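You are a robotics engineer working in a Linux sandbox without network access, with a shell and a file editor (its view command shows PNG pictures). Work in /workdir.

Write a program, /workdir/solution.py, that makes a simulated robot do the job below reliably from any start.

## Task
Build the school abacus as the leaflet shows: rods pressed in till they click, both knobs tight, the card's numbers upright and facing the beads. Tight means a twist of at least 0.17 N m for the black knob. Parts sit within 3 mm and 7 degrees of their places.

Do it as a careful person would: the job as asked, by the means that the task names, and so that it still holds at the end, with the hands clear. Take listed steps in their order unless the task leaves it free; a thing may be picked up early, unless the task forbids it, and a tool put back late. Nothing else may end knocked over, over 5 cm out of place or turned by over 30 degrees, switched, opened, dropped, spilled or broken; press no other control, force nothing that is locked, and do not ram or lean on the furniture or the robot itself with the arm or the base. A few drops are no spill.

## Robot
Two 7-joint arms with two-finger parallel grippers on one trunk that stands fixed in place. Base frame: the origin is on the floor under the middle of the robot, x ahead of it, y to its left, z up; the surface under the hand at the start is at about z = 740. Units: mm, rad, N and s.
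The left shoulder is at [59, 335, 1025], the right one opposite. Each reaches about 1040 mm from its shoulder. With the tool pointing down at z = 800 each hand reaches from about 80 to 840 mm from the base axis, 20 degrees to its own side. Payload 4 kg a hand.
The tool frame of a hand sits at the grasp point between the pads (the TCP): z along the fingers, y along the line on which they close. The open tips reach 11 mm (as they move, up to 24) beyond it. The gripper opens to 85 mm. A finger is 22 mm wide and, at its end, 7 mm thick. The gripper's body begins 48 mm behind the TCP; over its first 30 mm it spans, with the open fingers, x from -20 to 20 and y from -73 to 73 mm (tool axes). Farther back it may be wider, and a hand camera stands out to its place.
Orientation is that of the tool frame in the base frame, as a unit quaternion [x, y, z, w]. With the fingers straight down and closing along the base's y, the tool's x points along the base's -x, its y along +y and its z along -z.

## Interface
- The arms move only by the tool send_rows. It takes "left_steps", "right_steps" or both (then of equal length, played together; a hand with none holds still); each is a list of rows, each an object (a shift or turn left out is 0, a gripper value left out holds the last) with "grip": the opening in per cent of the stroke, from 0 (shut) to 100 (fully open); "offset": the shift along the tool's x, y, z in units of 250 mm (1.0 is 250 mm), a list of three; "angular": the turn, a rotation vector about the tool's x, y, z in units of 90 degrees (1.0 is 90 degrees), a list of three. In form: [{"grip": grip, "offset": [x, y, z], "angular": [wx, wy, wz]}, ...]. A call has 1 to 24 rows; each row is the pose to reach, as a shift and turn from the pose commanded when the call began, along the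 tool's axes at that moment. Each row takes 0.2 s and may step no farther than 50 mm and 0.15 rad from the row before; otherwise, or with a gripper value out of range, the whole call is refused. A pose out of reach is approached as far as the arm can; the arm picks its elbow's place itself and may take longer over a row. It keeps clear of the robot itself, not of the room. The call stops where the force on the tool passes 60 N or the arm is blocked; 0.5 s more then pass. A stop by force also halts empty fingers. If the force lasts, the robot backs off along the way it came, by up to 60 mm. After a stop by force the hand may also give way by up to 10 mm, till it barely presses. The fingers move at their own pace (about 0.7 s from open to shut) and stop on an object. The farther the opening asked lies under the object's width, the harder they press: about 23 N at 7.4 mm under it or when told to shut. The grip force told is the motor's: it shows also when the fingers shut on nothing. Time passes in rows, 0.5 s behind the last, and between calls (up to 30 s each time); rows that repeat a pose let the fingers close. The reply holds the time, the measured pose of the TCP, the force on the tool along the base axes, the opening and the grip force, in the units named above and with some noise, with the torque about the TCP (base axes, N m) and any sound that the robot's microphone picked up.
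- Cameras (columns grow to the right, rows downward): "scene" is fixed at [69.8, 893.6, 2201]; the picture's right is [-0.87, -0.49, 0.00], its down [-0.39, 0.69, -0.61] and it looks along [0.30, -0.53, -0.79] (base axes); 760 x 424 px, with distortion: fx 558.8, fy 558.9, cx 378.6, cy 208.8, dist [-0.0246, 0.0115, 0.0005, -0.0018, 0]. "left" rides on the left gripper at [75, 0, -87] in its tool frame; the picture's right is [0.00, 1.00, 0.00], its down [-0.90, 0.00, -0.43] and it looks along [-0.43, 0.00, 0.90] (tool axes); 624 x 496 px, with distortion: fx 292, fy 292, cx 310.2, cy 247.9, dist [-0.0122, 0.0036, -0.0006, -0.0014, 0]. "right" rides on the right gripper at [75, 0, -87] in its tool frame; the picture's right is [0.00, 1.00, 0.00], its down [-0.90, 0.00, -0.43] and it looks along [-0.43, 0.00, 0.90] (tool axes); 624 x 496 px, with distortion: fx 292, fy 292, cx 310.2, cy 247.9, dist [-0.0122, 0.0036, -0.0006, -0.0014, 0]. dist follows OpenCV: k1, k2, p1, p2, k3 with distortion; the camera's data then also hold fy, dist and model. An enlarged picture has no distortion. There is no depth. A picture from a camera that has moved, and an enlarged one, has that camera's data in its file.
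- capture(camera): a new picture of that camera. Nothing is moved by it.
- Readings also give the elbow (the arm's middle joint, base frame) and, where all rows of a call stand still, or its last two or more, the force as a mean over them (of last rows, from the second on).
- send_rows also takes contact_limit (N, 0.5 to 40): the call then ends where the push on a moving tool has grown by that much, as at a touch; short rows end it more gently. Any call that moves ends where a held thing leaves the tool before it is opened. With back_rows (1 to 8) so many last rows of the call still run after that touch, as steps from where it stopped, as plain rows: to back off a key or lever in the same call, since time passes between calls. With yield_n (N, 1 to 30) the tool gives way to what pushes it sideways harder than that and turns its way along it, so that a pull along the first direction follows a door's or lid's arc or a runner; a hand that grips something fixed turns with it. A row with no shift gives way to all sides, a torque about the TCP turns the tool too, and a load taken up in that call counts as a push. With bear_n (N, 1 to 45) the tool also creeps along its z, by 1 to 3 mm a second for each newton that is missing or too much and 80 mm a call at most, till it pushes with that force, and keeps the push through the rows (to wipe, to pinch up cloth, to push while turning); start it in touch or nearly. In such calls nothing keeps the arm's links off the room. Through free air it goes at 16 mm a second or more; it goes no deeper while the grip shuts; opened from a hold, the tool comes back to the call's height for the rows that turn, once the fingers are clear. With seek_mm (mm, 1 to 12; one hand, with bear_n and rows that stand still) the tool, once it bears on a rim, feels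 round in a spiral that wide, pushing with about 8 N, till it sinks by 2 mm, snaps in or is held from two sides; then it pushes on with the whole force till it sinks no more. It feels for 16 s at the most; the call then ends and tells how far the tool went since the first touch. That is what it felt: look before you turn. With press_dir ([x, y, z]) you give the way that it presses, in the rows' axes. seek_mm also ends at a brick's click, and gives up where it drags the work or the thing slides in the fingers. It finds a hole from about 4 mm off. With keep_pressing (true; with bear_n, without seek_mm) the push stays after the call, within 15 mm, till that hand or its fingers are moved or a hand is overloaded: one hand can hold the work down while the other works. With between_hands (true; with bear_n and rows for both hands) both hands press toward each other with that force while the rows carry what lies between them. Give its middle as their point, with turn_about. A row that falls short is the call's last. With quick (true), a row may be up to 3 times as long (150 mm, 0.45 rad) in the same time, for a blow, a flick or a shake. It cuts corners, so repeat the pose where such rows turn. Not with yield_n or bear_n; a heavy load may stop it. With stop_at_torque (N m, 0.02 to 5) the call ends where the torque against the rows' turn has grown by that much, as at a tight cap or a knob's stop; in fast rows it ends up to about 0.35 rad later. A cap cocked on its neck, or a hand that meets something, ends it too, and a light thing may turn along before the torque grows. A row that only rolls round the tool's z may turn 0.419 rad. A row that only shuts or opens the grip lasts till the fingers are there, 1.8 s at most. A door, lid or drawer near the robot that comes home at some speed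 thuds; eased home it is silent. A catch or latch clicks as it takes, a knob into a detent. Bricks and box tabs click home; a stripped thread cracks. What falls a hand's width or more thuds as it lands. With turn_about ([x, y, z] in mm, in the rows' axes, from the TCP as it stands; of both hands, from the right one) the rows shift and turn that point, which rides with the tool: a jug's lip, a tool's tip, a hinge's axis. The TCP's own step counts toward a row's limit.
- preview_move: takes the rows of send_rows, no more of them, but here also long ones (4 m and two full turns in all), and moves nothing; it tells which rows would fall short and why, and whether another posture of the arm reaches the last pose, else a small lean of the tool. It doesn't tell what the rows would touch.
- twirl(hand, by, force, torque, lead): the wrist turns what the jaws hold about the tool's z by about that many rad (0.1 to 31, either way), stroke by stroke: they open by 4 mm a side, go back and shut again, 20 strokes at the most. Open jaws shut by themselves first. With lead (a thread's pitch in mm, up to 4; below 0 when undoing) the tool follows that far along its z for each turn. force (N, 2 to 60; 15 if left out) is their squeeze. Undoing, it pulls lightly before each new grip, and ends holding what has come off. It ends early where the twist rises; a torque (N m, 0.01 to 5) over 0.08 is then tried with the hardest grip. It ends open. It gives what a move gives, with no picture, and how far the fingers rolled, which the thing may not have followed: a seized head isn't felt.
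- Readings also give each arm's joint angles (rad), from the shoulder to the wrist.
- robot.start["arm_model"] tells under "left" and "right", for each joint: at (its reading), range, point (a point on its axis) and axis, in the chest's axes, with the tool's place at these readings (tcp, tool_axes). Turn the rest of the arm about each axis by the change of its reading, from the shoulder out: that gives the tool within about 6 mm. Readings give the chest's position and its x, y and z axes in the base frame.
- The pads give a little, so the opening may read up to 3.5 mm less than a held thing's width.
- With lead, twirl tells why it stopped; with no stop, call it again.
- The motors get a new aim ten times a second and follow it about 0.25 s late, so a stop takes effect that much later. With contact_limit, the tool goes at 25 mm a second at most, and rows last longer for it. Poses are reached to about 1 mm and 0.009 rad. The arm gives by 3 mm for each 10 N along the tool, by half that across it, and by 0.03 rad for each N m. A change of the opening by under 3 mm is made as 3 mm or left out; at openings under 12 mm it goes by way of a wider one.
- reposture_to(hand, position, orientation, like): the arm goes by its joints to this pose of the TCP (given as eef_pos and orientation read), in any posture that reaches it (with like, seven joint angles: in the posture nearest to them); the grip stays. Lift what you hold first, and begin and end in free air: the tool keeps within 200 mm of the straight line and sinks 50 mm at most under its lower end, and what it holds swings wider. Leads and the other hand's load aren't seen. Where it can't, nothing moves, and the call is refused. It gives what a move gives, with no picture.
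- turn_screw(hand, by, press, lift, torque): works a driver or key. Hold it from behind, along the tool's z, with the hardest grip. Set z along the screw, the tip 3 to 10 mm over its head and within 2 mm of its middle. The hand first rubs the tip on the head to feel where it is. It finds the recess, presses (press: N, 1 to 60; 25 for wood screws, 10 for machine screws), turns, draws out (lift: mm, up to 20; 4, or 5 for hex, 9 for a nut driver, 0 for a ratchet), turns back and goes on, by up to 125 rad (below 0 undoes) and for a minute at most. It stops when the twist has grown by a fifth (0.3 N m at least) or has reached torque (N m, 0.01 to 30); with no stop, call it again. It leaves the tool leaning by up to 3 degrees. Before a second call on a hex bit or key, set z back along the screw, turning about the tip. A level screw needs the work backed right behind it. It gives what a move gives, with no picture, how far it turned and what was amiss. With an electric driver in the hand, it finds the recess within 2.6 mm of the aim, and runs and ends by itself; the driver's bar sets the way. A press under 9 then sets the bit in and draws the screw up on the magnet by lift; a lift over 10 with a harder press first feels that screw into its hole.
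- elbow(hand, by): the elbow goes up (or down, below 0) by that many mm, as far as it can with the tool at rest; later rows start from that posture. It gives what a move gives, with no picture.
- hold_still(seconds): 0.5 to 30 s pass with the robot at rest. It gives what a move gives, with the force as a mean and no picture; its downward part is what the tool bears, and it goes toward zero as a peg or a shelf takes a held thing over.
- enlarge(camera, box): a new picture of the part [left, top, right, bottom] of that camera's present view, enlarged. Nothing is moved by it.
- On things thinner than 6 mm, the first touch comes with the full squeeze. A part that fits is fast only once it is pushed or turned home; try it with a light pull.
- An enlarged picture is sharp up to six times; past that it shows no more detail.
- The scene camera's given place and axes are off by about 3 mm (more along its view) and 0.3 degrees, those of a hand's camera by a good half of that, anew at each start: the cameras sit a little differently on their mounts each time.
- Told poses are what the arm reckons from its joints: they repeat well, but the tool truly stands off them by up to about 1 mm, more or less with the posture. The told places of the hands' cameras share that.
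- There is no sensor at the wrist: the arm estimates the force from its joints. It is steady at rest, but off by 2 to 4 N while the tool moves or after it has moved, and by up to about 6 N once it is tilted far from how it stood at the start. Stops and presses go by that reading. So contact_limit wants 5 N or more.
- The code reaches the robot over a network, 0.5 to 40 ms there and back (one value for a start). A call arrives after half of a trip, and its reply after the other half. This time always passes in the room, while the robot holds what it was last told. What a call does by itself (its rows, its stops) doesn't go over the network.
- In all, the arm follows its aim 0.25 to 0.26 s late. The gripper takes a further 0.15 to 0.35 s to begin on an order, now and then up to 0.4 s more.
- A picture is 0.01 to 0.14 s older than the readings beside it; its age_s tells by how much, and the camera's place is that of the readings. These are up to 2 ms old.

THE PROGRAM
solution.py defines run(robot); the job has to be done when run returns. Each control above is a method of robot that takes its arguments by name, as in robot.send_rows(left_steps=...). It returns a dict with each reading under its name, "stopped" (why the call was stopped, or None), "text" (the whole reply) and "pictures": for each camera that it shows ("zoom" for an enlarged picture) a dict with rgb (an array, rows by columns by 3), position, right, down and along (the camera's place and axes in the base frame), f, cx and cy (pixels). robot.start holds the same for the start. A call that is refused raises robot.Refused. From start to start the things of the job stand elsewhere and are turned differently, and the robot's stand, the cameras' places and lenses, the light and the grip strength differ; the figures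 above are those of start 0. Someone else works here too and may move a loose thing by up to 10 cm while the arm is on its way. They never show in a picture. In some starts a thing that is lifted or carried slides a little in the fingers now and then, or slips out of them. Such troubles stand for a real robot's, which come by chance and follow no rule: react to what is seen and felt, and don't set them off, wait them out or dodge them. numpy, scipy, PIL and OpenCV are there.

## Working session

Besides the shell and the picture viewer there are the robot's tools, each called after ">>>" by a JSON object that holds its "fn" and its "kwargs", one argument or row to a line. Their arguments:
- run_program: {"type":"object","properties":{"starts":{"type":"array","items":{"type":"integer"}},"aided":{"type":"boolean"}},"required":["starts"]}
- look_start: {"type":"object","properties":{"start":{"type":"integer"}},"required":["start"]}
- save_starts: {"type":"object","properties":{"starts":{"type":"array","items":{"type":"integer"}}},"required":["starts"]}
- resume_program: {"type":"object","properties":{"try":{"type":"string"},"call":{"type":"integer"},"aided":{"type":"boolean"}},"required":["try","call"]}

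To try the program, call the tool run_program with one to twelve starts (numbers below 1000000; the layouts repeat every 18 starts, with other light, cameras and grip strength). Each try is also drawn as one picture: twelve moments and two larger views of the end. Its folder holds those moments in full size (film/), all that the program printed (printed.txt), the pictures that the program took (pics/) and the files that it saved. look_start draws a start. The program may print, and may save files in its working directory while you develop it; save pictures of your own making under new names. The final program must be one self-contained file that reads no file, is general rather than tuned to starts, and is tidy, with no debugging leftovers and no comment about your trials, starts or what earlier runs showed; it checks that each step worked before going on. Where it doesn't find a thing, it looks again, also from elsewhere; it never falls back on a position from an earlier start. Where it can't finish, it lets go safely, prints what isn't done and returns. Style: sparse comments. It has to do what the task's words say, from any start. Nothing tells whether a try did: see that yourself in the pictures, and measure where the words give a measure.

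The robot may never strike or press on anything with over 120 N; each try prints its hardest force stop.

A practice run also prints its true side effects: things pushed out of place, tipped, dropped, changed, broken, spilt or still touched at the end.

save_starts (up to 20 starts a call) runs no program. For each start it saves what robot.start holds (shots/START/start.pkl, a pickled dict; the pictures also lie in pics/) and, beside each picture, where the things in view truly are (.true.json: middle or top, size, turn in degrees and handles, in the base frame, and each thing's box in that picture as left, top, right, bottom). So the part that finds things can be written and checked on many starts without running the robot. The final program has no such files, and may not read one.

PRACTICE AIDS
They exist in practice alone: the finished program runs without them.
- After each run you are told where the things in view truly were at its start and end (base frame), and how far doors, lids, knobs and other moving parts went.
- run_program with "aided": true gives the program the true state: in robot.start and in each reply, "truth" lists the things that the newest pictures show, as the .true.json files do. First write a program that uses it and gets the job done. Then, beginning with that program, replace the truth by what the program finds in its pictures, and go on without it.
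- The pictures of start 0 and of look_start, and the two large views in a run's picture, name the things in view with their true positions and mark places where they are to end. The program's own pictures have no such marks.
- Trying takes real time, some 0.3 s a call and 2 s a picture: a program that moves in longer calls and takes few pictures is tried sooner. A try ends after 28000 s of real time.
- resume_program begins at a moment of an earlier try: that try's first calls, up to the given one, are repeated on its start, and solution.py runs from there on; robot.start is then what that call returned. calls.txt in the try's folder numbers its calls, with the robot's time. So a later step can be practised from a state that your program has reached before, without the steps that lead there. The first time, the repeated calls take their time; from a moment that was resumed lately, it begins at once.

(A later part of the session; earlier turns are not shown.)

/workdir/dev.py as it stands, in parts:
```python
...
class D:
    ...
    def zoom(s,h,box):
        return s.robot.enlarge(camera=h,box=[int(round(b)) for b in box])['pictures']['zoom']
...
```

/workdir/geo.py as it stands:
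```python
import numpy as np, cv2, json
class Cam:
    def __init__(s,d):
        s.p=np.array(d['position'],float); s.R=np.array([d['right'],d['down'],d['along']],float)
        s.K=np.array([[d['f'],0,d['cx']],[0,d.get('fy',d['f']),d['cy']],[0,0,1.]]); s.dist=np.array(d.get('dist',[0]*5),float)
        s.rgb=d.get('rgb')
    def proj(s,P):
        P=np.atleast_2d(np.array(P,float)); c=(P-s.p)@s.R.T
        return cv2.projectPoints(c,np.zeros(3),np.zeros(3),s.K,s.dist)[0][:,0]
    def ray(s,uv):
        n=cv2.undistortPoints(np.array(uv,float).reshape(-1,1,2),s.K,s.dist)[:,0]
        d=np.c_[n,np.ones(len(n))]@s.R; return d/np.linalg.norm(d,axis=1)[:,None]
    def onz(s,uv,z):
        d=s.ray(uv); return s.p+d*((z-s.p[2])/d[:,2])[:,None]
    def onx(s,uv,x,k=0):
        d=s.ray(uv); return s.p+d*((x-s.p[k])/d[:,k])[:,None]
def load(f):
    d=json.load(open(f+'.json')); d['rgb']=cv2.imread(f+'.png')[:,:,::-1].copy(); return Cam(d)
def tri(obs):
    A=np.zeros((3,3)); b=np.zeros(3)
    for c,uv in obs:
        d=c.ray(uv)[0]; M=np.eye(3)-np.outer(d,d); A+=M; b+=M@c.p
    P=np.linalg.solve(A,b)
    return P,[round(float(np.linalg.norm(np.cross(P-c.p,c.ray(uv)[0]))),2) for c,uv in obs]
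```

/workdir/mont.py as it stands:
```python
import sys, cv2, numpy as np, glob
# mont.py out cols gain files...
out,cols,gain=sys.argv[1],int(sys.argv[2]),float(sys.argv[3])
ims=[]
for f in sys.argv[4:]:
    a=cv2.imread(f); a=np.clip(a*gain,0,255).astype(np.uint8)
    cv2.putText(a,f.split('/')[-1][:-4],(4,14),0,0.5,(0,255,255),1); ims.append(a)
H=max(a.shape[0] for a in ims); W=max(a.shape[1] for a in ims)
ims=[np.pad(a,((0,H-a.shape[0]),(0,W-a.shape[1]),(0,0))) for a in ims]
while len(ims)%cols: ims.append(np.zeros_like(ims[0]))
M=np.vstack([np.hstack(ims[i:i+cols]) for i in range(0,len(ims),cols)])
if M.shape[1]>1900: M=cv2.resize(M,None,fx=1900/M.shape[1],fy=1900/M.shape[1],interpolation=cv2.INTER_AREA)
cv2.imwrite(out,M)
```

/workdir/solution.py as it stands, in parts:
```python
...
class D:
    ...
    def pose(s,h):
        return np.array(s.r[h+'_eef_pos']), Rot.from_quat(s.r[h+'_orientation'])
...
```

```bash
cd /workdir; P=runs/006_start0/pics; python3 mont.py tmp/b.png 2 1.5 $(ls $P/0*.png | grep -v 000_ | tail -4); cat runs/006_start0/calls.txt | tail -4
```

```text
65 76.1 s send_rows
66 77.1 s send_rows
67 77.1 s capture
68 77.2 s enlarge
```

View /workdir/tmp/b.png

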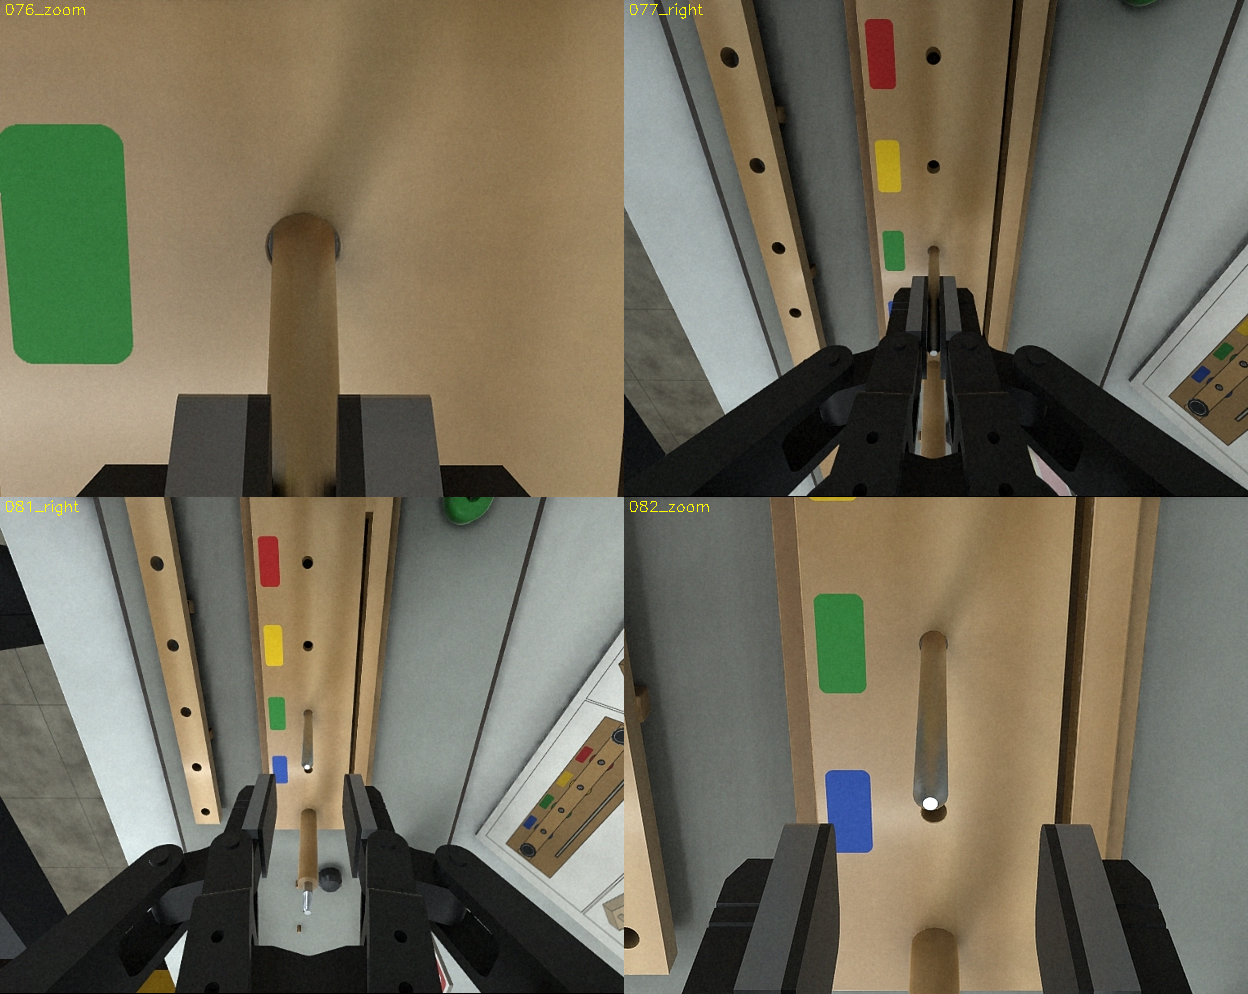

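```bash
mkdir -p /workdir/src; cd /workdir; cat > src/a_motion.py <<'EOF'
import math
from collections import namedtuple

import cv2
import numpy as np
from scipy.optimize import least_squares
from scipy.spatial.transform import Rotation

UP = np.array([0.0, 0.0, 1.0])
DEG = math.pi / 180

# Robot
CAMERA_AT = np.array([75.0, 0.0, -87.0])
WRIST_BACK = 309.5
STROKE = 85.0

# yaw: the bearing of the camera's side of the tool; lean > 0 tips the fingers toward that side.
Pose = namedtuple("Pose", "p yaw lean")


class Trouble(Exception):
    """A step did not come off."""


def vec(*values):
    return np.array(values, float)


def unit(v):
    return v / np.linalg.norm(v, axis=-1, keepdims=True)


def wrap(angle):
    return (angle + math.pi) % math.tau - math.pi


def heading(yaw):
    return vec(math.cos(yaw), math.sin(yaw), 0)


def tool_axes(yaw, lean):
    ahead = heading(yaw)
    x = math.cos(lean) * ahead + math.sin(lean) * UP
    z = math.sin(lean) * ahead - math.cos(lean) * UP
    return np.column_stack([x, np.cross(z, x), z])


def shifted(pose, shift):
    return pose._replace(p=pose.p + shift)


def tip_reach(gap):
    return float(np.interp(gap, [0, 20, 28, 35, 45, 60, 85], [24, 24, 23.6, 22.8, 21.5, 18.6, 11]))


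class Arm:
    """One arm; it keeps track of the commanded pose, from which all rows count."""

    def __init__(self, robot, side):
        self.robot, self.side = robot, side
        self.sign = 1 if side == "left" else -1
        chest = np.array(robot.start["chest position"])
        self.shoulder = chest + robot.start["arm_model"][side]["point"][1]
        self.eye_turn, self.eye_shift = np.eye(3), np.zeros(3)
        self.heard = ""
        self.read(robot.start)
        self.resync()

    def read(self, reply):
        self.reply = reply
        self.p = np.array(reply[self.side + "_eef_pos"], float)
        self.axes = Rotation.from_quat(reply[self.side + "_orientation"]).as_matrix()
        self.force = np.array(reply[self.side + "_contact_force"], float)
        self.gap = reply[self.side + "_finger_gap"]
        self.squeeze = reply[self.side + "_grasp_force"]
        self.heard += "".join(s for s in reply["text"].splitlines() if s.startswith("heard"))
        return reply

    def resync(self):
        y, z = self.axes[:, 1], self.axes[:, 2]
        yaw = math.atan2(y[0], -y[1])
        # The last joint tells which way round the wrist is wound.
        wound = self.bearing(self.p) - self.sign * self.reply[self.side + "_joint angles"][6]
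        self.aim = Pose(self.p.copy(), wound + wrap(yaw - wound), math.atan2(z @ heading(yaw), -z[2]))
        self.aim_axes = self.axes.copy()
        self.samples = 1

    def bearing(self, p):
        return math.atan2(p[1] - self.shoulder[1], p[0] - self.shoulder[0])

    def stretch(self, pose):
        wrist = pose.p - WRIST_BACK * tool_axes(pose.yaw, pose.lean)[:, 2]
        return np.linalg.norm(wrist - self.shoulder)

    def row(self, pose, gap=None):
        turn = Rotation.from_matrix(self.aim_axes.T @ tool_axes(pose.yaw, pose.lean)).as_rotvec()
        row = {"offset": (self.aim_axes.T @ (pose.p - self.aim.p) / 250).tolist(),
               "angular": (turn / (90 * DEG)).tolist()}
        if gap is not None:
            row["grip"] = float(np.clip(100 * gap / STROKE, 0, 100))
        return row

    def move(self, *goals, pace=40.0, gap=None, dwell=0, **options):
        """Go through the goals on straight lines; False if the arm was stopped or fell short."""
        path, last = [], self.aim
        for goal in goals:
            turn = math.hypot(goal.yaw - last.yaw, goal.lean - last.lean)
            count = max(1, math.ceil(max(np.linalg.norm(goal.p - last.p) / pace, turn / 0.125)))
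            path += [Pose(*(a + (b - a) * k / count for a, b in zip(last, goal))) for k in range(1, count + 1)]
            if goal is not goals[-1]:
                path.append(goal)
            last = goal
        path += [last] * dwell
        while path:
            part, path, begin = path[:24], path[24:], self.aim
            rows = [self.row(pose, gap) for pose in part]
            reply = self.read(self.robot.send_rows(**{self.side + "_steps": rows}, **options))
            if reply["stopped"] or "out of reach" in reply["text"] or "bear_n" in options:
                self.resync()
                return False
            self.aim, self.aim_axes = part[-1], tool_axes(part[-1].yaw, part[-1].lean)
            if np.linalg.norm(self.force) < 5 and np.linalg.norm(self.aim.p - begin.p) > 3:
                self.trim()
        return True

    def trim(self):
        """In free air the measured pose scatters round the commanded one."""
        self.samples = 1 if np.linalg.norm(self.p - self.aim.p) > 2.5 else min(self.samples + 1, 8)
        turn = Rotation.from_matrix(self.axes @ self.aim_axes.T).as_rotvec()
        self.aim = shifted(self.aim, (self.p - self.aim.p) / self.samples)
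        self.aim_axes = Rotation.from_rotvec(turn / self.samples).as_matrix() @ self.aim_axes

    def grip(self, gap):
        rows = [{"grip": float(np.clip(100 * gap / STROKE, 0, 100))}]
        self.read(self.robot.send_rows(**{self.side + "_steps": rows}))
EOF
cat > dev2.py <<'EOF'
import time as _t
def show(a,tag=''):
    r=a.reply
    extra=[l for l in r['text'].split('\n') if not l.startswith(('left_','right_','chest','time_s','left joints','right joints'))]
    print(tag,a.side[0],a.p,'e',np.round(a.p-a.aim.p,1),'F',a.force,'M',r[a.side+'_moment'],'gap',a.gap,a.squeeze,' | '.join(extra)[:200])
def P(x,y,z,yaw,lean=0): return Pose(vec(x,y,z),yaw*DEG,lean*DEG)
def cap(a): return a.robot.capture(camera=a.side)
def zoomat(a,X,k=4):
    c=a.axes.T@(np.array(X)-a.p)-CAMERA_AT
    al=np.array([-0.4319,0,0.9019]); dn=np.array([-0.9019,0,-0.4319])
    u=310+292*c[1]/(c@al); v=248+292*(c@dn)/(c@al)
    w,hh=312/k,248/k
    u=np.clip(u,w,624-w); v=np.clip(v,hh,496-hh)
    return a.robot.enlarge(camera=a.side,box=[int(round(b)) for b in (u-w,v-hh,u+w,v+hh)])
EOF
cat > exp.py <<'EOF'
def run(robot):
    t0=_t.time()
    L,R=Arm(robot,'left'),Arm(robot,'right')
    print(L.aim,R.aim)
    L.move(P(380,500,1050,-90)); show(L)
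    R.move(P(500,-300,950,90)); show(R)
    for i in range(4): R.move(P(500,-300,950,90)); show(R,'same')
    for i in range(6): R.move(P(500,-300,950+(i%2)*0.6,90)); show(R,'tiny')
    for i in range(4): R.move(P(500,-300,950+(i%2)*10,90),dwell=3); show(R,'10')
    for k,(yr,yh) in enumerate(zip((-261,-307.3,-354,-400.6),(12,-36,-84,-132))):
        R.move(P(465,yr,900,90),gap=30); R.move(P(465,yr,838,90)); show(R)
        R.grip(0)
        R.move(P(465,yr,890,90),pace=15)
        R.move(P(465,yr,975,90),P(552.7,yh,975,90),P(552.7,yh,866,90)); show(R,'hover')
        zoomat(R,[552.7,yh,774],6)
        R.move(P(552.7,yh,845,90),pace=3,contact_limit=6); show(R,'in')
        R.grip(30)
        R.move(P(552.7,yh,890,90)); R.grip(0)
        off=(0,3.5,0,3.5)[k]
        R.move(P(552.7+off,yh,870,90),pace=3,contact_limit=6); show(R,'touch')
        if k<2: R.move(R.aim,dwell=10,bear_n=40); show(R,'bear')
        else: R.move(shifted(R.aim,-20*UP),pace=1.5,contact_limit=35); show(R,'push')
        R.move(P(552.7,yh,890,90)); show(R)
        R.move(P(552.7+off,yh,870,90),pace=3,contact_limit=6); show(R,'touch')
        R.move(P(552.7,yh,930,90))
    print(_t.time()-t0)
EOF
cat src/a_motion.py dev2.py exp.py > solution.py
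```

```text
(no output)
```

>>> {"fn": "run_program", "kwargs": {
  "starts": [0]
}}

```text
start 0: the program ran to its end; ended at 115 s after 76 calls; force stops 0; side effects: none; picture: runs/007_start0/film.png
truly, at the start (base frame, mm): red bead middle [553.0, 244.0, 759.0], turned -9.0 degrees; red bead middle [713.0, 293.0, 751.0], turned 56.0 degrees; red bead middle [411.0, 65.0, 753.0], turned -75.0 degrees; yellow bead middle [488.0, 336.0, 747.0], turned 134.0 degrees; yellow bead middle [656.0, 266.0, 759.0], turned 162.0 degrees; green bead middle [731.0, 212.0, 747.0], turned 38.0 degrees; green bead middle [401.0, 220.0, 747.0], turned 69.0 degrees; green bead middle [476.0, 234.0, 759.0], turned 78.0 degrees; green bead middle [648.0, 48.0, 759.0], turned 95.0 degrees; blue bead middle [398.0, 305.0, 747.0], turned -116.0 degrees; blue bead middle [631.0, 127.0, 759.0], turned 88.0 degrees; top rail middle [460.0, -60.0, 765.0], turned -90.0 degrees; number card middle [643.0, -330.0, 814.0], turned -90.0 degrees; steel rod middle [467.0, -261.0, 798.0], turned -90.0 degrees; steel rod middle [467.0, -307.0, 798.0], turned -90.0 degrees; steel rod middle [467.0, -354.0, 798.0], turned -90.0 degrees
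truly, at the end (base frame, mm): red bead middle [553.0, 244.0, 759.0], turned -9.0 degrees; red bead middle [713.0, 293.0, 751.0], turned 56.0 degrees; red bead middle [411.0, 65.0, 752.0], turned -75.0 degrees; yellow bead middle [488.0, 336.0, 747.0], turned 134.0 degrees; yellow bead middle [656.0, 266.0, 759.0], turned 162.0 degrees; green bead middle [731.0, 212.0, 747.0], turned 38.0 degrees; green bead middle [401.0, 220.0, 747.0], turned 69.0 degrees; green bead middle [476.0, 234.0, 759.0], turned 78.0 degrees; green bead middle [648.0, 48.0, 759.0], turned 95.0 degrees; blue bead middle [398.0, 305.0, 747.0], turned -116.0 degrees; blue bead middle [631.0, 127.0, 759.0], turned 88.0 degrees; top rail middle [460.0, -60.0, 765.0], turned -90.0 degrees; number card middle [644.0, -330.0, 814.0], turned -90.0 degrees; steel rod middle [553.0, 13.0, 806.0], turned -90.0 degrees; steel rod middle [553.0, -35.0, 806.0], turned -89.0 degrees; steel rod middle [553.0, -83.0, 806.0], turned -90.0 degrees
, -0.05] gap 0.0 18.2 
touch r [554.9 -35.7 875.7] e [0. 0. 0.] F [-0.1  0.2  2.1] M [0.35, 0.05, 0.08] gap 0.0 18.6 stopped in row 3 (right hand): the force on the tool changed by as much as was asked; the commanded pose now lies on the row's line, as far along as the tool got
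 r [ 464.9 -353.7  837. ] e [-0.1  0.2 -0.8] F [ 1.1  0.5 -0.6] M [0.09, 0.22, 0.08] gap 30.0 0.1 
hover r [553.3 -83.3 866.2] e [0.5 0.6 0.2] F [-0.4  1.7 -0.5] M [0.04, -0.22, 0.15] gap 6.0 20.7 
in r [553.  -83.8 846.1] e [0.3 0.2 0.9] F [-0.1 -0.7  2.4] M [0.11, 0.19, 0.22] gap 6.0 21.5 
touch r [552.8 -83.9 876.9] e [0. 0. 0.] F [ 0.1  0.5 -0.3] M [0.26, 0.18, -0.11] gap 0.0 13.2 stopped in row 7 (right hand): the force on the tool changed by as much as was asked; the commanded pose now lies on the row's line, as far along as the tool got
push r [553.4 -83.4 875.2] e [ 0.6  0.5 18.3] F [-6.4 -3.  28.3] M [-0.08, 0.21, -0.03] gap 0.0 13.0 heard: snap
 r [552.4 -84.3 889.9] e [-0.1 -0.1 -0.1] F [ 1.1  0.7 -0.7] M [0.03, 0.28, 0.2] gap 0.0 18.6 
touch r [553.1 -83.6 875.9] e [0. 0. 0.] F [ 0.7 -0.7  0.9] M [0.27, 0.3, 0.17] gap 0.0 13.6 stopped in row 7 (right hand): the force on the tool changed by as much as was asked; the commanded pose now lies on the row's line, as far along as the tool got
 r [ 464.9 -401.5  837.6] e [-0.1 -0.7 -0.3] F [ 0.4  1.7 -1. ] M [0.04, 0.27, 0.08] gap 30.0 0.1 
hover r [ 552.6 -131.9  865.7] e [-0.1  0.1 -0.2] F [ 0.  -0.1 -1.2] M [0.24, -0.08, 0.01] gap 6.0 21.3 
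in r [ 552.7 -132.2  846.8] e [0. 0. 0.] F [0.4 0.2 0.4] M [0.28, 0.08, -0.04] gap 6.0 21.2 stopped in row 7 (right hand): the force on the tool changed by as much as was asked; the commanded pose now lies on the row's line, as far along as the tool got
touch r [ 555.  -131.8  877.2] e [0. 0. 0.] F [ 0.5 -0.5 -1.5] M [0.3, 0.15, 0.15] gap 0.0 18.9 stopped in row 7 (right hand): the force on the tool changed by as much as was asked; the commanded pose now lies on the row's line, as far along as the tool got
push r [ 555.8 -131.2  875.3] e [ 0.8  0.6 18.1] F [-7.  -3.5 29.7] M [0.13, 0.34, 0.08] gap 0.0 18.6 heard: snap
 r [ 552.5 -132.1  889.3] e [-0.1 -0.  -0.4] F [ 0.4  1.4 -1.9] M [-0.09, 0.13, -0.05] gap 0.0 18.3 
touch r [ 555.6 -132.   875.7] e [0. 0. 0.] F [ 0.4  0.5 -0.1] M [0.09, 0.35, 0.16] gap 0.0 18.9 stopped in row 7 (right hand): the force on the tool changed by as much as was asked; the commanded pose now lies on the row's line, as far along as the tool got
265.9523894786835
```

```bash
cd /workdir; head -32 runs/007_start0/printed.txt | cut -c1-150; tail -1 runs/007_start0/calls.txt
```

```text
Pose(p=array([ 500. ,  213.7, 1035.9]), yaw=-3.1415926535897936, lean=-0.0019999993333337336) Pose(p=array([ 488.9, -238.2, 1001.1]), yaw=3.1415926535
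 l [ 379.6  499.8 1049.8] e [-0.2 -0.1 -0.1] F [-1.2 -2.   1.8] M [0.37, -0.37, -0.22] gap 85.2 0.1 
 r [ 500.2 -299.7  949.7] e [ 0.1  0.2 -0.1] F [ 0.8 -0.2  0.3] M [0.19, 0.11, 0.07] gap 85.2 0.0 
same r [ 500.1 -299.6  949.9] e [ 0.1  0.4 -0.1] F [ 0.7 -0.3  0.3] M [0.2, 0.11, 0.07] gap 85.2 0.0 
same r [ 500.2 -299.6  949.9] e [ 0.2  0.4 -0.1] F [ 0.8 -0.2  0.4] M [0.19, 0.11, 0.07] gap 85.2 0.0 
same r [ 500.2 -299.6  949.9] e [ 0.2  0.4 -0.1] F [ 0.8 -0.3  0.4] M [0.19, 0.11, 0.07] gap 85.2 0.1 
same r [ 500.2 -299.6  949.9] e [ 0.2  0.4 -0.1] F [ 0.7 -0.2  0.4] M [0.19, 0.1, 0.07] gap 85.2 0.0 
tiny r [ 500.2 -299.6  949.9] e [ 0.2  0.4 -0.1] F [ 0.7 -0.2  0.4] M [0.19, 0.11, 0.07] gap 85.2 0.1 
tiny r [ 500.5 -300.7  950.7] e [ 0.5 -0.7  0.1] F [-0.1  0.7 -0.8] M [0.1, 0.04, 0.08] gap 85.2 0.1 
tiny r [ 500.8 -300.6  949.8] e [ 0.8 -0.6 -0.2] F [-0.3 -0.2 -0.9] M [0.28, 0.0, 0.11] gap 85.2 0.1 
tiny r [ 500.6 -300.6  951.1] e [ 0.6 -0.6  0.5] F [-0.2  0.2 -1.3] M [0.18, -0.05, 0.06] gap 85.2 0.0 
tiny r [ 500.7 -300.6  949.8] e [ 0.7 -0.6 -0.2] F [ 0.1  0.6 -0.8] M [0.23, 0.06, -0.04] gap 85.2 0.0 
tiny r [ 500.6 -300.7  950.7] e [ 0.6 -0.7  0.1] F [ 0.3  0.3 -1.5] M [0.3, 0.07, 0.07] gap 85.2 0.1 
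10 r [ 500.6 -300.6  949.5] e [ 0.6 -0.6 -0.5] F [ 0.4  0.6 -1.4] M [0.27, 0.05, 0.14] gap 85.2 0.1 
10 r [ 499.7 -300.3  960.3] e [-0.2 -0.2  0.2] F [-1.3  1.2 -2.8] M [0.0, -0.1, -0.03] gap 85.2 0.0 
10 r [ 499.6 -300.5  949.8] e [-0.3 -0.4 -0.2] F [-0.8 -1.  -0.5] M [0.38, -0.04, 0.12] gap 85.2 0.1 
10 r [ 500.2 -299.9  959.1] e [ 0.2  0.1 -0.7] F [ 0.5 -0.1 -1.4] M [0.18, 0.14, 0.23] gap 85.2 0.1 
 r [ 464.9 -261.4  838. ] e [-0.1 -0.3  0. ] F [-0.9  0.9 -0.8] M [0.08, -0.07, 0.01] gap 30.0 0.1 
hover r [552.1  11.8 865.2] e [-0.5 -0.2 -0.7] F [ 0.8  0.9 -0.1] M [0.08, 0.11, -0.06] gap 6.0 21.1 
in r [552.5  11.8 847.1] e [0. 0. 0.] F [ 1.2 -0.4  1.7] M [0.32, 0.37, -0.03] gap 6.0 21.0 stopped in row 7 (right hand): the force on the tool chang
touch r [553.6  12.9 876.8] e [0. 0. 0.] F [0.7 0.4 0.6] M [0.07, 0.2, -0.04] gap 0.0 18.1 stopped in row 7 (right hand): the force on the tool change
bear r [555.1  13.7 874.8] e [0. 0. 0.] F [-8.6 -5.6 41.1] M [0.06, 0.04, 0.08] gap 0.0 13.2 heard: snap
 r [553.5  12.4 875. ] e [  0.8   0.4 -15. ] F [ 1.2 -0.6 19.2] M [0.15, 0.11, 0.09] gap 0.0 12.8 
touch r [553.6  12.5 875.5] e [0. 0. 0.] F [-0.9 -1.3  1.4] M [0.28, 0.16, -0.05] gap 0.0 18.4 stopped in row 3 (right hand): the force on the tool ch
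 r [ 465.3 -306.9  837.1] e [ 0.2  0.3 -0.7] F [-0.3  1.2 -1.3] M [-0.05, 0.04, 0.15] gap 30.0 0.0 
hover r [553.2 -35.7 865.8] e [ 0.4  0.2 -0.2] F [-0.3  1.6 -0.4] M [-0.13, -0.12, 0.17] gap 6.0 21.5 
in r [553.2 -35.8 846.4] e [0. 0. 0.] F [-0.2  0.4  0.2] M [0.09, -0.03, 0.04] gap 6.0 21.3 stopped in row 7 (right hand): the force on the tool chang
touch r [555.3 -35.7 876.9] e [0. 0. 0.] F [ 0.5  0.4 -0.5] M [0.3, 0.24, -0.09] gap 0.0 18.3 stopped in row 7 (right hand): the force on the tool cha
bear r [555.9 -34.8 875.4] e [0. 0. 0.] F [-7.8 -4.9 39.7] M [0.09, 0.58, -0.11] gap 0.0 18.6 heard: snap
 r [554.8 -35.6 875.4] e [  2.1   0.4 -14.6] F [ 1.7  0.4 19.5] M [0.24, 0.18, -0.05] gap 0.0 18.2 
touch r [554.9 -35.7 875.7] e [0. 0. 0.] F [-0.1  0.2  2.1] M [0.35, 0.05, 0.08] gap 0.0 18.6 stopped in row 3 (right hand): the force on the tool cha
 r [ 464.9 -353.7  837. ] e [-0.1  0.2 -0.8] F [ 1.1  0.5 -0.6] M [0.09, 0.22, 0.08] gap 30.0 0.1 
76 115.2 s send_rows
```

```bash
cd /workdir; cat > exp.py <<'EOF'
def run(robot):
    L,R=Arm(robot,'left'),Arm(robot,'right')
    s=robot.start['pictures']['scene']
    X=vec(560,-250,1060)
    c=np.array([s['right'],s['down'],s['along']])@(X+70*UP-s['position']); u,v=s['cx']+s['f']*c[0]/c[2],s['cy']+s['f']*c[1]/c[2]
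    print(u,v,s['position'])
    az=math.degrees(math.atan2(*(X-s['position'])[[1,0]]))
    box=[int(u-190),max(0,int(v-106)),int(u+190),max(0,int(v-106))+212]
    X=vec(560,-250,980)
    L.move(P(380,500,1050,-90))
    for yaw,gap in ((az,85),(az,40),(az,6),(az-90,40)):
        R.move(P(*X,yaw),gap=gap,dwell=3); show(R); print(R.axes)
        robot.enlarge(camera='scene',box=[int(u-160),0,int(u+160),220])
EOF
cat src/a_motion.py dev2.py exp.py > solution.py
```

```text
(no output)
```

>>> {"fn": "run_program", "kwargs": {
  "starts": [10]
}}

```text
start 10: the program ran to its end; ended at 20 s after 10 calls; force stops 0; side effects: none; picture: runs/008_start10/film.png
truly, at the start (base frame, mm): red bead middle [614.0, 495.0, 747.0], turned -177.0 degrees; red bead middle [732.0, 265.0, 747.0], turned 8.0 degrees; red bead middle [494.0, 377.0, 759.0], turned 148.0 degrees; yellow bead middle [513.0, 259.0, 759.0], turned -147.0 degrees; yellow bead middle [713.0, 71.0, 753.0], turned 85.0 degrees; green bead middle [722.0, 443.0, 747.0], turned 74.0 degrees; green bead middle [508.0, 468.0, 759.0], turned -25.0 degrees; green bead middle [408.0, 146.0, 752.0], turned 109.0 degrees; green bead middle [460.0, 498.0, 747.0], turned -171.0 degrees; blue bead middle [593.0, 449.0, 759.0], turned -79.0 degrees; blue bead middle [697.0, 155.0, 759.0], turned -63.0 degrees; top rail middle [460.0, 90.0, 765.0], turned -90.0 degrees; number card middle [643.0, -180.0, 814.0], turned -90.0 degrees; steel rod middle [466.0, -111.0, 798.0], turned -90.0 degrees; steel rod middle [466.0, -157.0, 798.0], turned -90.0 degrees; steel rod middle [466.0, -204.0, 798.0], turned -90.0 degrees
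truly, at the end (base frame, mm): red bead middle [614.0, 495.0, 747.0], turned -177.0 degrees; red bead middle [732.0, 265.0, 747.0], turned 8.0 degrees; red bead middle [494.0, 377.0, 759.0], turned 148.0 degrees; yellow bead middle [513.0, 259.0, 759.0], turned -147.0 degrees; yellow bead middle [713.0, 71.0, 753.0], turned 85.0 degrees; green bead middle [722.0, 443.0, 747.0], turned 74.0 degrees; green bead middle [508.0, 468.0, 759.0], turned -25.0 degrees; green bead middle [408.0, 146.0, 752.0], turned 109.0 degrees; green bead middle [460.0, 498.0, 747.0], turned -171.0 degrees; blue bead middle [593.0, 449.0, 759.0], turned -79.0 degrees; blue bead middle [697.0, 155.0, 759.0], turned -63.0 degrees; top rail middle [460.0, 90.0, 765.0], turned -90.0 degrees; number card middle [643.0, -180.0, 814.0], turned -90.0 degrees; steel rod middle [466.0, -111.0, 798.0], turned -90.0 degrees; steel rod middle [466.0, -157.0, 798.0], turned -90.0 degrees; steel rod middle [466.0, -204.0, 798.0], turned -90.0 degrees
513.0930166250573 22.346543164575877 [ 260.1 -751.3 1161.1]
 r [ 560.  -250.1  980.2] e [ 0.  -0.   0.1] F [-0.1  1.  -1. ] M [-0.19, -0.02, 0.11] gap 85.3 0.1 
[[ 5.13877638e-01  8.57855461e-01 -3.71217076e-03]
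 [ 8.57863462e-01 -5.13871638e-01  2.49411473e-03]
 [ 2.32010672e-04 -4.46620545e-03 -9.99990000e-01]]
 r [ 559.8 -250.2  979.2] e [-0.2 -0.2 -0.8] F [ 1.4  0.6 -0.3] M [-0.09, 0.19, 0.13] gap 39.7 0.1 
[[ 0.5138731   0.85784889  0.00545223]
 [ 0.85786489 -0.5138731  -0.00150806]
 [ 0.00150806  0.00545223 -0.999984  ]]
 r [ 559.8 -250.2  979.2] e [-0.2 -0.2 -0.8] F [ 1.3  0.7 -0.2] M [-0.09, 0.18, 0.13] gap 5.5 0.1 
[[ 0.5138731   0.85784889  0.00545223]
 [ 0.85786489 -0.5138731  -0.00150806]
 [ 0.00150806  0.00545223 -0.999984  ]]
 r [ 560.2 -250.1  979.9] e [ 0.2 -0.1 -0.1] F [-0.7  0.6  0. ] M [-0.19, -0.11, 0.07] gap 40.3 0.0 
[[ 0.85849364 -0.51282231  0.00139592]
 [-0.51281831 -0.85849364 -0.00245987]
 [ 0.00245987  0.00139592 -0.999996  ]]
```

```bash
cd /workdir; cat > tmp/grip.py <<'EOF'
import sys; sys.path.insert(0,'/workdir')
from geo import *
import glob
exec(open('src/a_motion.py').read())
fs=sorted(glob.glob('runs/008_start10/pics/*zoom.png'))
out=[]
X=vec(560,-250,980)
for f,k in zip(fs,(1,1,1,0)):
    c=load(f[:-4]); az=math.atan2(*(X-c.p)[[1,0]])
    A=tool_axes(az-(0 if k else 90*DEG),0)
    a,z=np.meshgrid(np.arange(-110,130,0.5),np.arange(-200,40,0.5))
    Q=X+a[...,None]*A[:,k]+z[...,None]*A[:,2]
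    uv=c.proj(Q.reshape(-1,3)).reshape(*a.shape,2).astype(np.float32)
    im=cv2.remap(c.rgb,uv[...,0],uv[...,1],cv2.INTER_LINEAR)
    im=(255*(im/255.)**0.5).astype(np.uint8)
    for t in range(-100,130,20):
        cv2.line(im,(2*(t+110),0),(2*(t+110),479),(255,0,0) if t==0 else (0,160,255),1); cv2.putText(im,str(t),(2*(t+110),475),0,0.35,(255,255,0))
    for t in range(-200,40,20):
        cv2.line(im,(0,2*(t+200)),(479,2*(t+200)),(255,0,0) if t==0 else (0,160,255),1); cv2.putText(im,str(t),(0,2*(t+200)),0,0.35,(255,255,0))
    out.append(im)
cv2.imwrite('tmp/a.png',np.hstack(out)[:,:,::-1])
EOF
python3 tmp/grip.py
```

```text
(no output)
```

View /workdir/tmp/a.png

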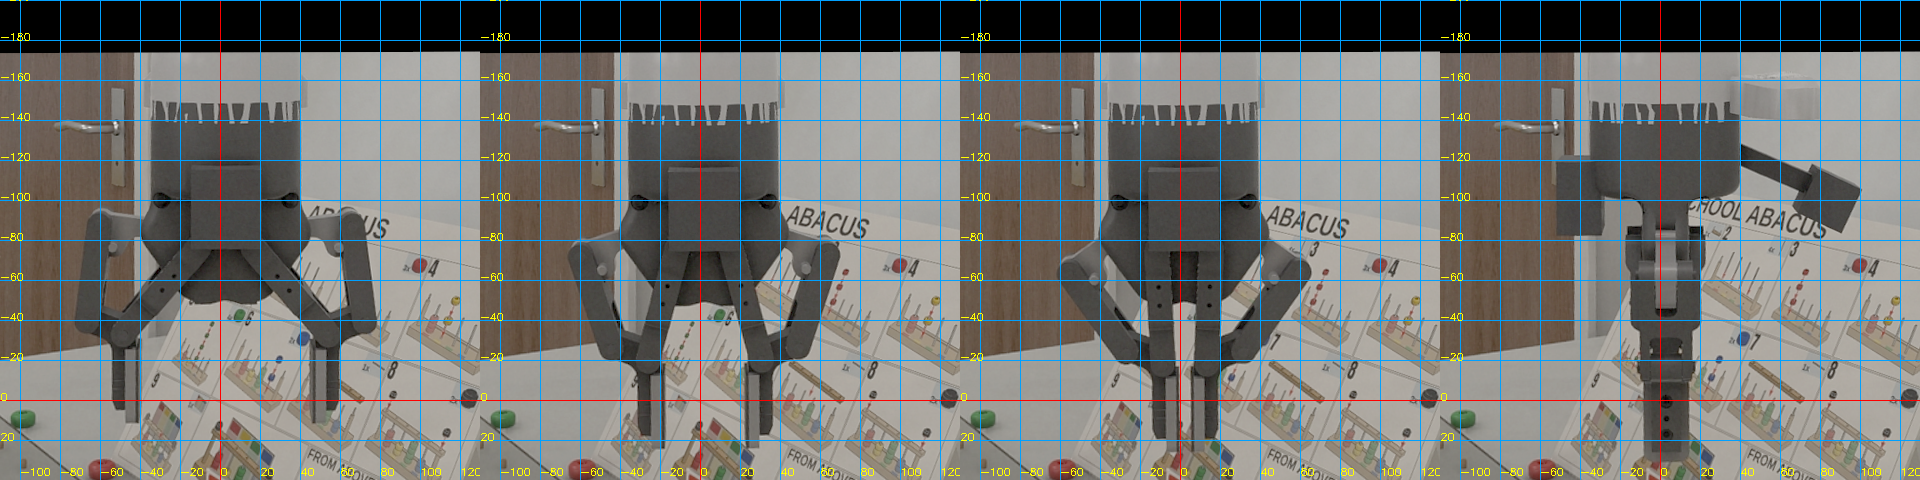

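```bash
cd /workdir; cat > exp.py <<'EOF'
def run(robot):
    t0=_t.time()
    L,R=Arm(robot,'left'),Arm(robot,'right')
    R.move(P(500,-200,1000,90),P(380,-520,1050,90),gap=85)
    def take(c,yaw,lean,axis=UP,dz=0):
        A=tool_axes(yaw*DEG,lean*DEG)
        # lowest pad corner 1 mm over the ground
        off=vec(0,0,17.6) if lean==0 else vec(-3,0,18.5)
        p=c-A@off+dz*UP
        g=Pose(p,yaw*DEG,lean*DEG)
        L.move(Pose(vec(*L.aim.p[:2],max(L.aim.p[2],930)),L.aim.yaw,L.aim.lean),g._replace(p=vec(*p[:2],930)),shifted(g,50*UP),gap=44); zoomat(L,c,4)
        L.move(g,pace=20); show(L,'down')
        L.grip(15); show(L,'grip')
        L.move(shifted(g,60*UP)); zoomat(L,L.p+A@off,4); show(L,'up')
        return off
    def thread(off,y,yaw,lean,z):
        A=tool_axes(yaw*DEG,lean*DEG)
        g=Pose(vec(553,y,868)-A@off,yaw*DEG,lean*DEG)
        L.move(L.aim._replace(p=vec(*L.aim.p[:2],930)),g._replace(p=vec(*g.p[:2],930)),g); zoomat(L,vec(553,y,855),3)
        L.move(shifted(g,(z-868)*UP),pace=5,contact_limit=6); show(L,'on')
        L.grip(36); show(L,'open')
        L.move(shifted(g,30*UP)); 
    off=take(vec(553,244,759),-90,0); thread(off,13,-90,0,800)
    off=take(vec(656,266,759),-30,25); thread(off,-35,-60,25,830)
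    cap(L)
    # leaning bead
    c=vec(411,65,753)
    L.move(P(411,65,930,-90),P(411,100,830,-90),gap=44); zoomat(L,c,4)
    L.move(P(395,65,830,0,20)); zoomat(L,c,4)
    L.move(P(408.5,65,830,0,0),P(408.5,65,767,0,0),pace=20); show(L,'down'); zoomat(L,c,4)
    L.grip(15); show(L,'grip'); zoomat(L,c,4)
    L.move(P(408.5,65,850,0,0)); zoomat(L,L.p-14*UP,4)
    print(_t.time()-t0)
EOF
cat src/a_motion.py dev2.py exp.py > solution.py
```

```text
(no output)
```

>>> {"fn": "resume_program", "kwargs": {
  "try": "007_start0",
  "call": 76
}}

```text
start 0: the program ran to its end; ended at 165 s after 34 calls; force stops 0; side effects: bead red is still touched; picture: runs/009_start0/film.png
truly, at the start (base frame, mm): red bead middle [553.0, 244.0, 759.0], turned -9.0 degrees; red bead middle [713.0, 293.0, 751.0], turned 56.0 degrees; red bead middle [411.0, 65.0, 753.0], turned -75.0 degrees; yellow bead middle [488.0, 336.0, 747.0], turned 134.0 degrees; yellow bead middle [656.0, 266.0, 759.0], turned 162.0 degrees; green bead middle [731.0, 212.0, 747.0], turned 38.0 degrees; green bead middle [401.0, 220.0, 747.0], turned 69.0 degrees; green bead middle [476.0, 234.0, 759.0], turned 78.0 degrees; green bead middle [648.0, 48.0, 759.0], turned 95.0 degrees; blue bead middle [398.0, 305.0, 747.0], turned -116.0 degrees; blue bead middle [631.0, 127.0, 759.0], turned 88.0 degrees; top rail middle [460.0, -60.0, 765.0], turned -90.0 degrees; number card middle [643.0, -330.0, 814.0], turned -90.0 degrees; steel rod middle [467.0, -261.0, 798.0], turned -90.0 degrees; steel rod middle [467.0, -307.0, 798.0], turned -90.0 degrees; steel rod middle [467.0, -354.0, 798.0], turned -90.0 degrees
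truly, at the end (base frame, mm): red bead middle [552.0, 13.0, 781.0], turned -15.0 degrees; red bead middle [713.0, 293.0, 751.0], turned 56.0 degrees; red bead middle [411.0, 65.0, 836.0], turned -75.0 degrees; yellow bead middle [488.0, 336.0, 747.0], turned 134.0 degrees; yellow bead middle [552.0, -35.0, 781.0], turned 135.0 degrees; green bead middle [731.0, 212.0, 747.0], turned 38.0 degrees; green bead middle [401.0, 220.0, 747.0], turned 69.0 degrees; green bead middle [476.0, 234.0, 759.0], turned 78.0 degrees; green bead middle [648.0, 48.0, 759.0], turned 95.0 degrees; blue bead middle [398.0, 305.0, 747.0], turned -116.0 degrees; blue bead middle [631.0, 127.0, 759.0], turned 88.0 degrees; top rail middle [460.0, -60.0, 765.0], turned -90.0 degrees; number card middle [645.0, -330.0, 814.0], turned -90.0 degrees; steel rod middle [553.0, 13.0, 806.0], turned -90.0 degrees; steel rod middle [553.0, -35.0, 806.0], turned -89.0 degrees; steel rod middle [553.0, -83.0, 806.0], turned -90.0 degrees
down l [553.5 244.3 777.2] e [0.3 0.2 0.4] F [ 0.  -1.6  0.4] M [0.05, -0.18, -0.03] gap 44.5 0.0 
grip l [553.5 244.4 777.2] e [0.3 0.3 0.4] F [ 0.  -1.6  0.1] M [0.08, -0.19, -0.03] gap 27.2 23.1 
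up l [553.2 244.3 835.9] e [ 0.2  0.2 -0.5] F [ 0.2 -1.2  0.8] M [0.28, 0.0, -0.17] gap 27.2 22.8 
on l [553.   13.3 817.7] e [0.  0.2 0.1] F [-0.7 -0.8  2.3] M [-0.06, -0.25, -0.04] gap 27.2 22.8 
open l [553.   13.3 817.7] e [0.  0.2 0.1] F [-0.7 -0.9  2.4] M [-0.06, -0.25, -0.04] gap 36.4 0.0 
down l [651.2 268.5 777.8] e [-0.3 -0.   0.7] F [-2.  -1.5  1.7] M [0.09, -0.42, 0.18] gap 44.5 0.0 
grip l [651.5 268.4 778.3] e [-0.  -0.1  1.2] F [-1.8 -1.3  3. ] M [0.18, -0.18, -0.07] gap 27.2 22.8 
up l [651.4 268.7 837.8] e [-0.2  0.1  0.7] F [-1.3 -1.7  0.8] M [0.43, -0.18, 0.1] gap 27.2 22.5 
on l [550.8 -31.6 849.2] e [ 0.3 -0.9  1. ] F [ 0.7 -3.3  2.9] M [0.07, -0.37, 0.11] gap 25.6 21.2 
open l [550.4 -30.7 847.9] e [-0.1  0.  -0.3] F [-0.9 -1.8  0.6] M [0.3, -0.19, 0.1] gap 36.0 0.0 
down l [408.5  64.9 767. ] e [ 0.  -0.1  0. ] F [-0.9 -1.5  1.8] M [0.38, -0.25, 0.0] gap 43.9 0.0 
grip l [408.4  64.8 766.8] e [-0.1 -0.2 -0.2] F [-1.4 -1.3  2. ] M [0.29, -0.31, 0.0] gap 25.6 22.7 
108.16676926612854
```

```bash
cd /workdir; P=runs/009_start0/pics; python3 mont.py tmp/b.png 4 1.5 $(ls $P/*.png | grep -v 000_ | tail -12)
```

```text
(no output)
```

View /workdir/tmp/b.png

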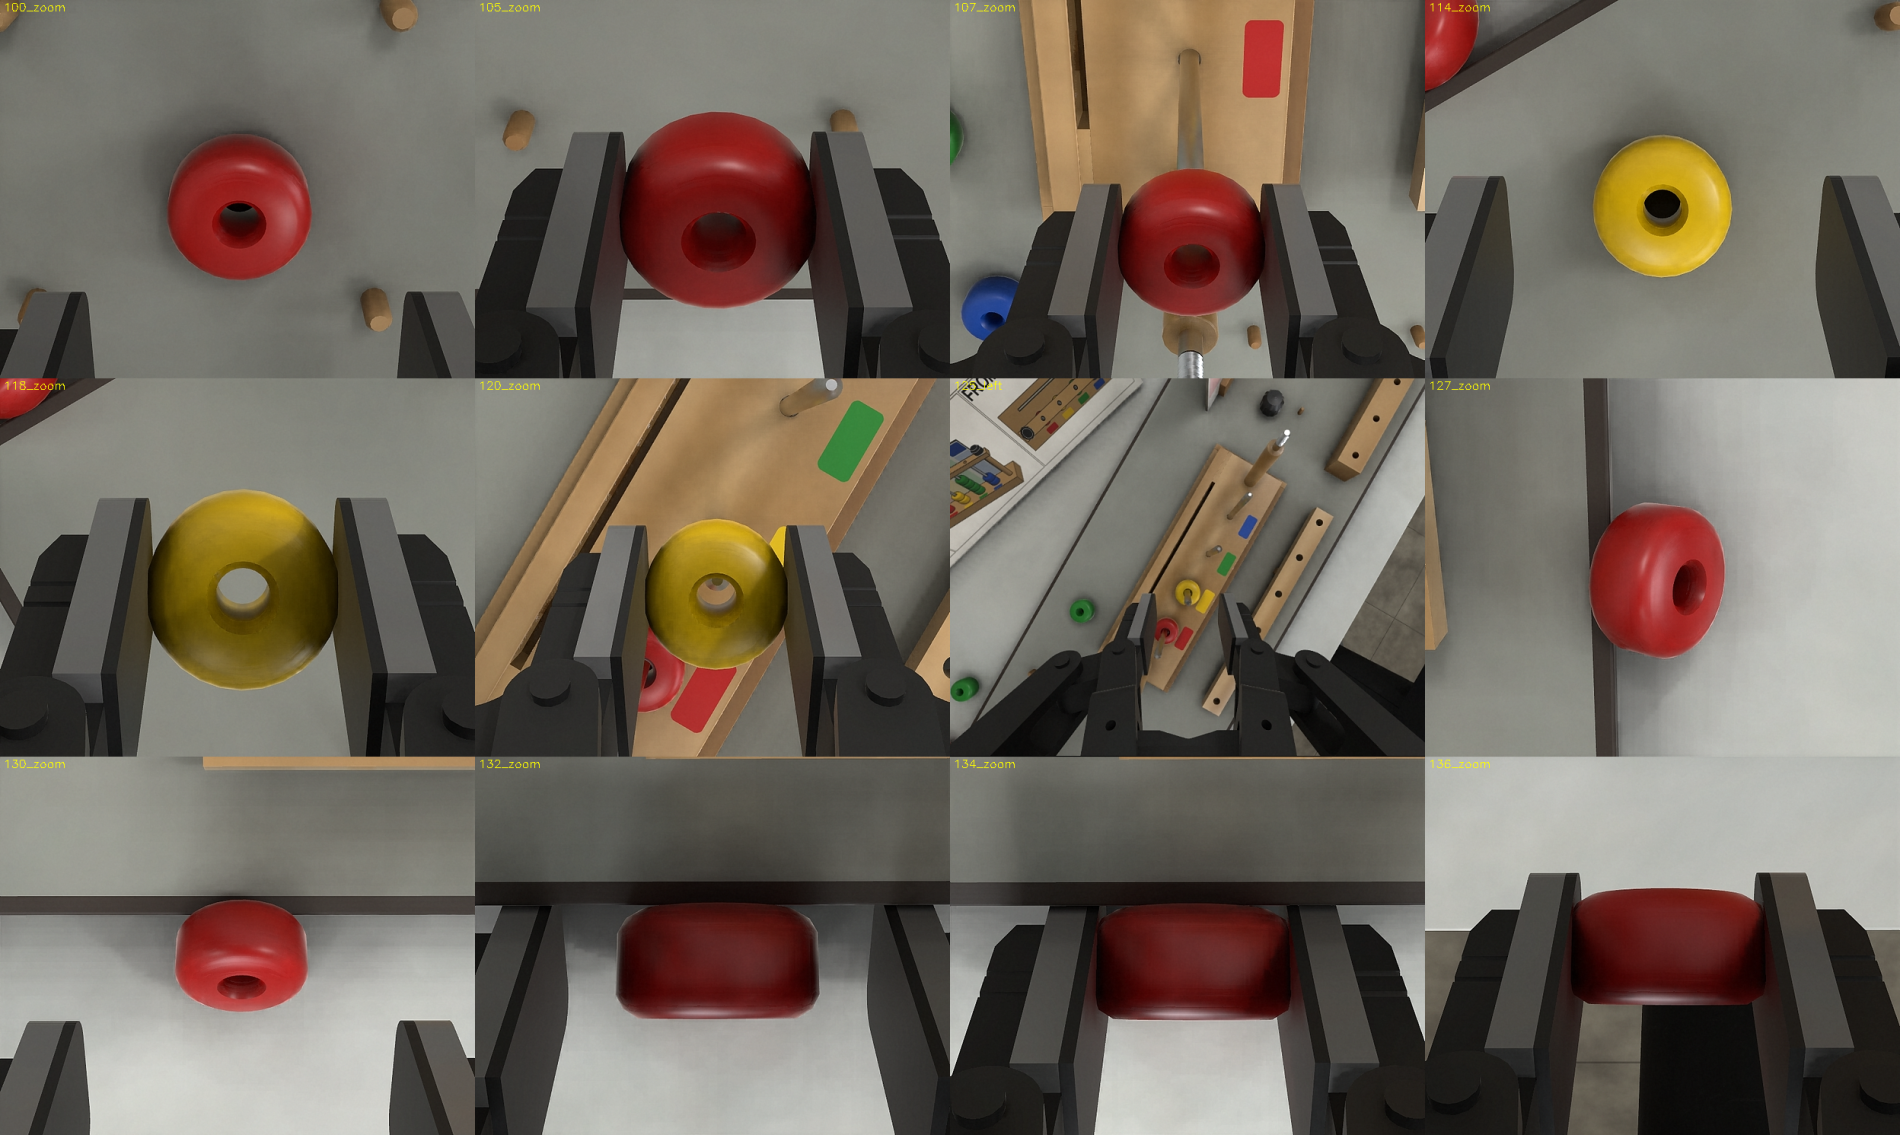

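```bash
cd /workdir; tail -1 runs/009_start0/calls.txt; python3 - <<'EOF'
from geo import *
c=load('runs/004_start0/pics/028_zoom'); print(c.onz([(841-624,818-496)],754))
c=load('runs/004_start0/pics/027_zoom'); print(c.onz([(310,769-496)],766))
EOF
cat > exp.py <<'EOF'
def run(robot):
    t0=_t.time()
    L,R=Arm(robot,'left'),Arm(robot,'right')
    A=tool_axes(0,-20*DEG); off=vec(2.5,0,14)
    g=Pose(vec(490,400,756)-A@off,0,-20*DEG)
    L.move(shifted(g,100*UP),g,pace=30); show(L,'low')
    L.grip(44); L.move(shifted(g,60*UP)); zoomat(L,vec(490,400,747),4)
    L.move(P(380,500,1050,-90))
    R.move(P(460,-60,1000,90),P(460,-60,840,90),gap=45); cap(R)
    R.move(P(460,-60,782,90),pace=20); R.grip(10); show(R,'rail')
    R.move(P(460,-60,930,90),P(552.7,-59,930,90),P(552.7,-59,892,90)); cap(R); zoomat(R,vec(553,59,865),4)
    R.move(P(552.7,-59,860,90),pace=3,contact_limit=6); show(R,'rail on'); zoomat(R,vec(553,13,855),3)
    R.grip(40); R.move(P(552.7,-59,930,90)); cap(R)
    k=vec(577.8,-275.5,759)
    R.move(P(k[0],k[1],930,0),P(k[0],k[1],830,0),gap=44); zoomat(R,k,5)
    R.move(P(k[0],k[1],777.5,0),pace=20); R.grip(15); show(R,'knob')
    R.move(P(k[0],k[1],930,0)); zoomat(R,R.p-17*UP,4)
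    R.move(P(552.7,-177,930,0),P(552.7,-177,897,0)); zoomat(R,R.p-17*UP,3)
    R.move(P(552.7,-177,870,0),pace=2,contact_limit=6); show(R,'knob on'); zoomat(R,R.p-17*UP,3)
    print(_t.time()-t0)
EOF
cat src/a_motion.py dev2.py exp.py > solution.py
```

```text
110 164.6 s enlarge
[[ 467.30324878 -468.58658256  754.        ]]
[[ 578.57915807 -276.32874604  766.        ]]
```

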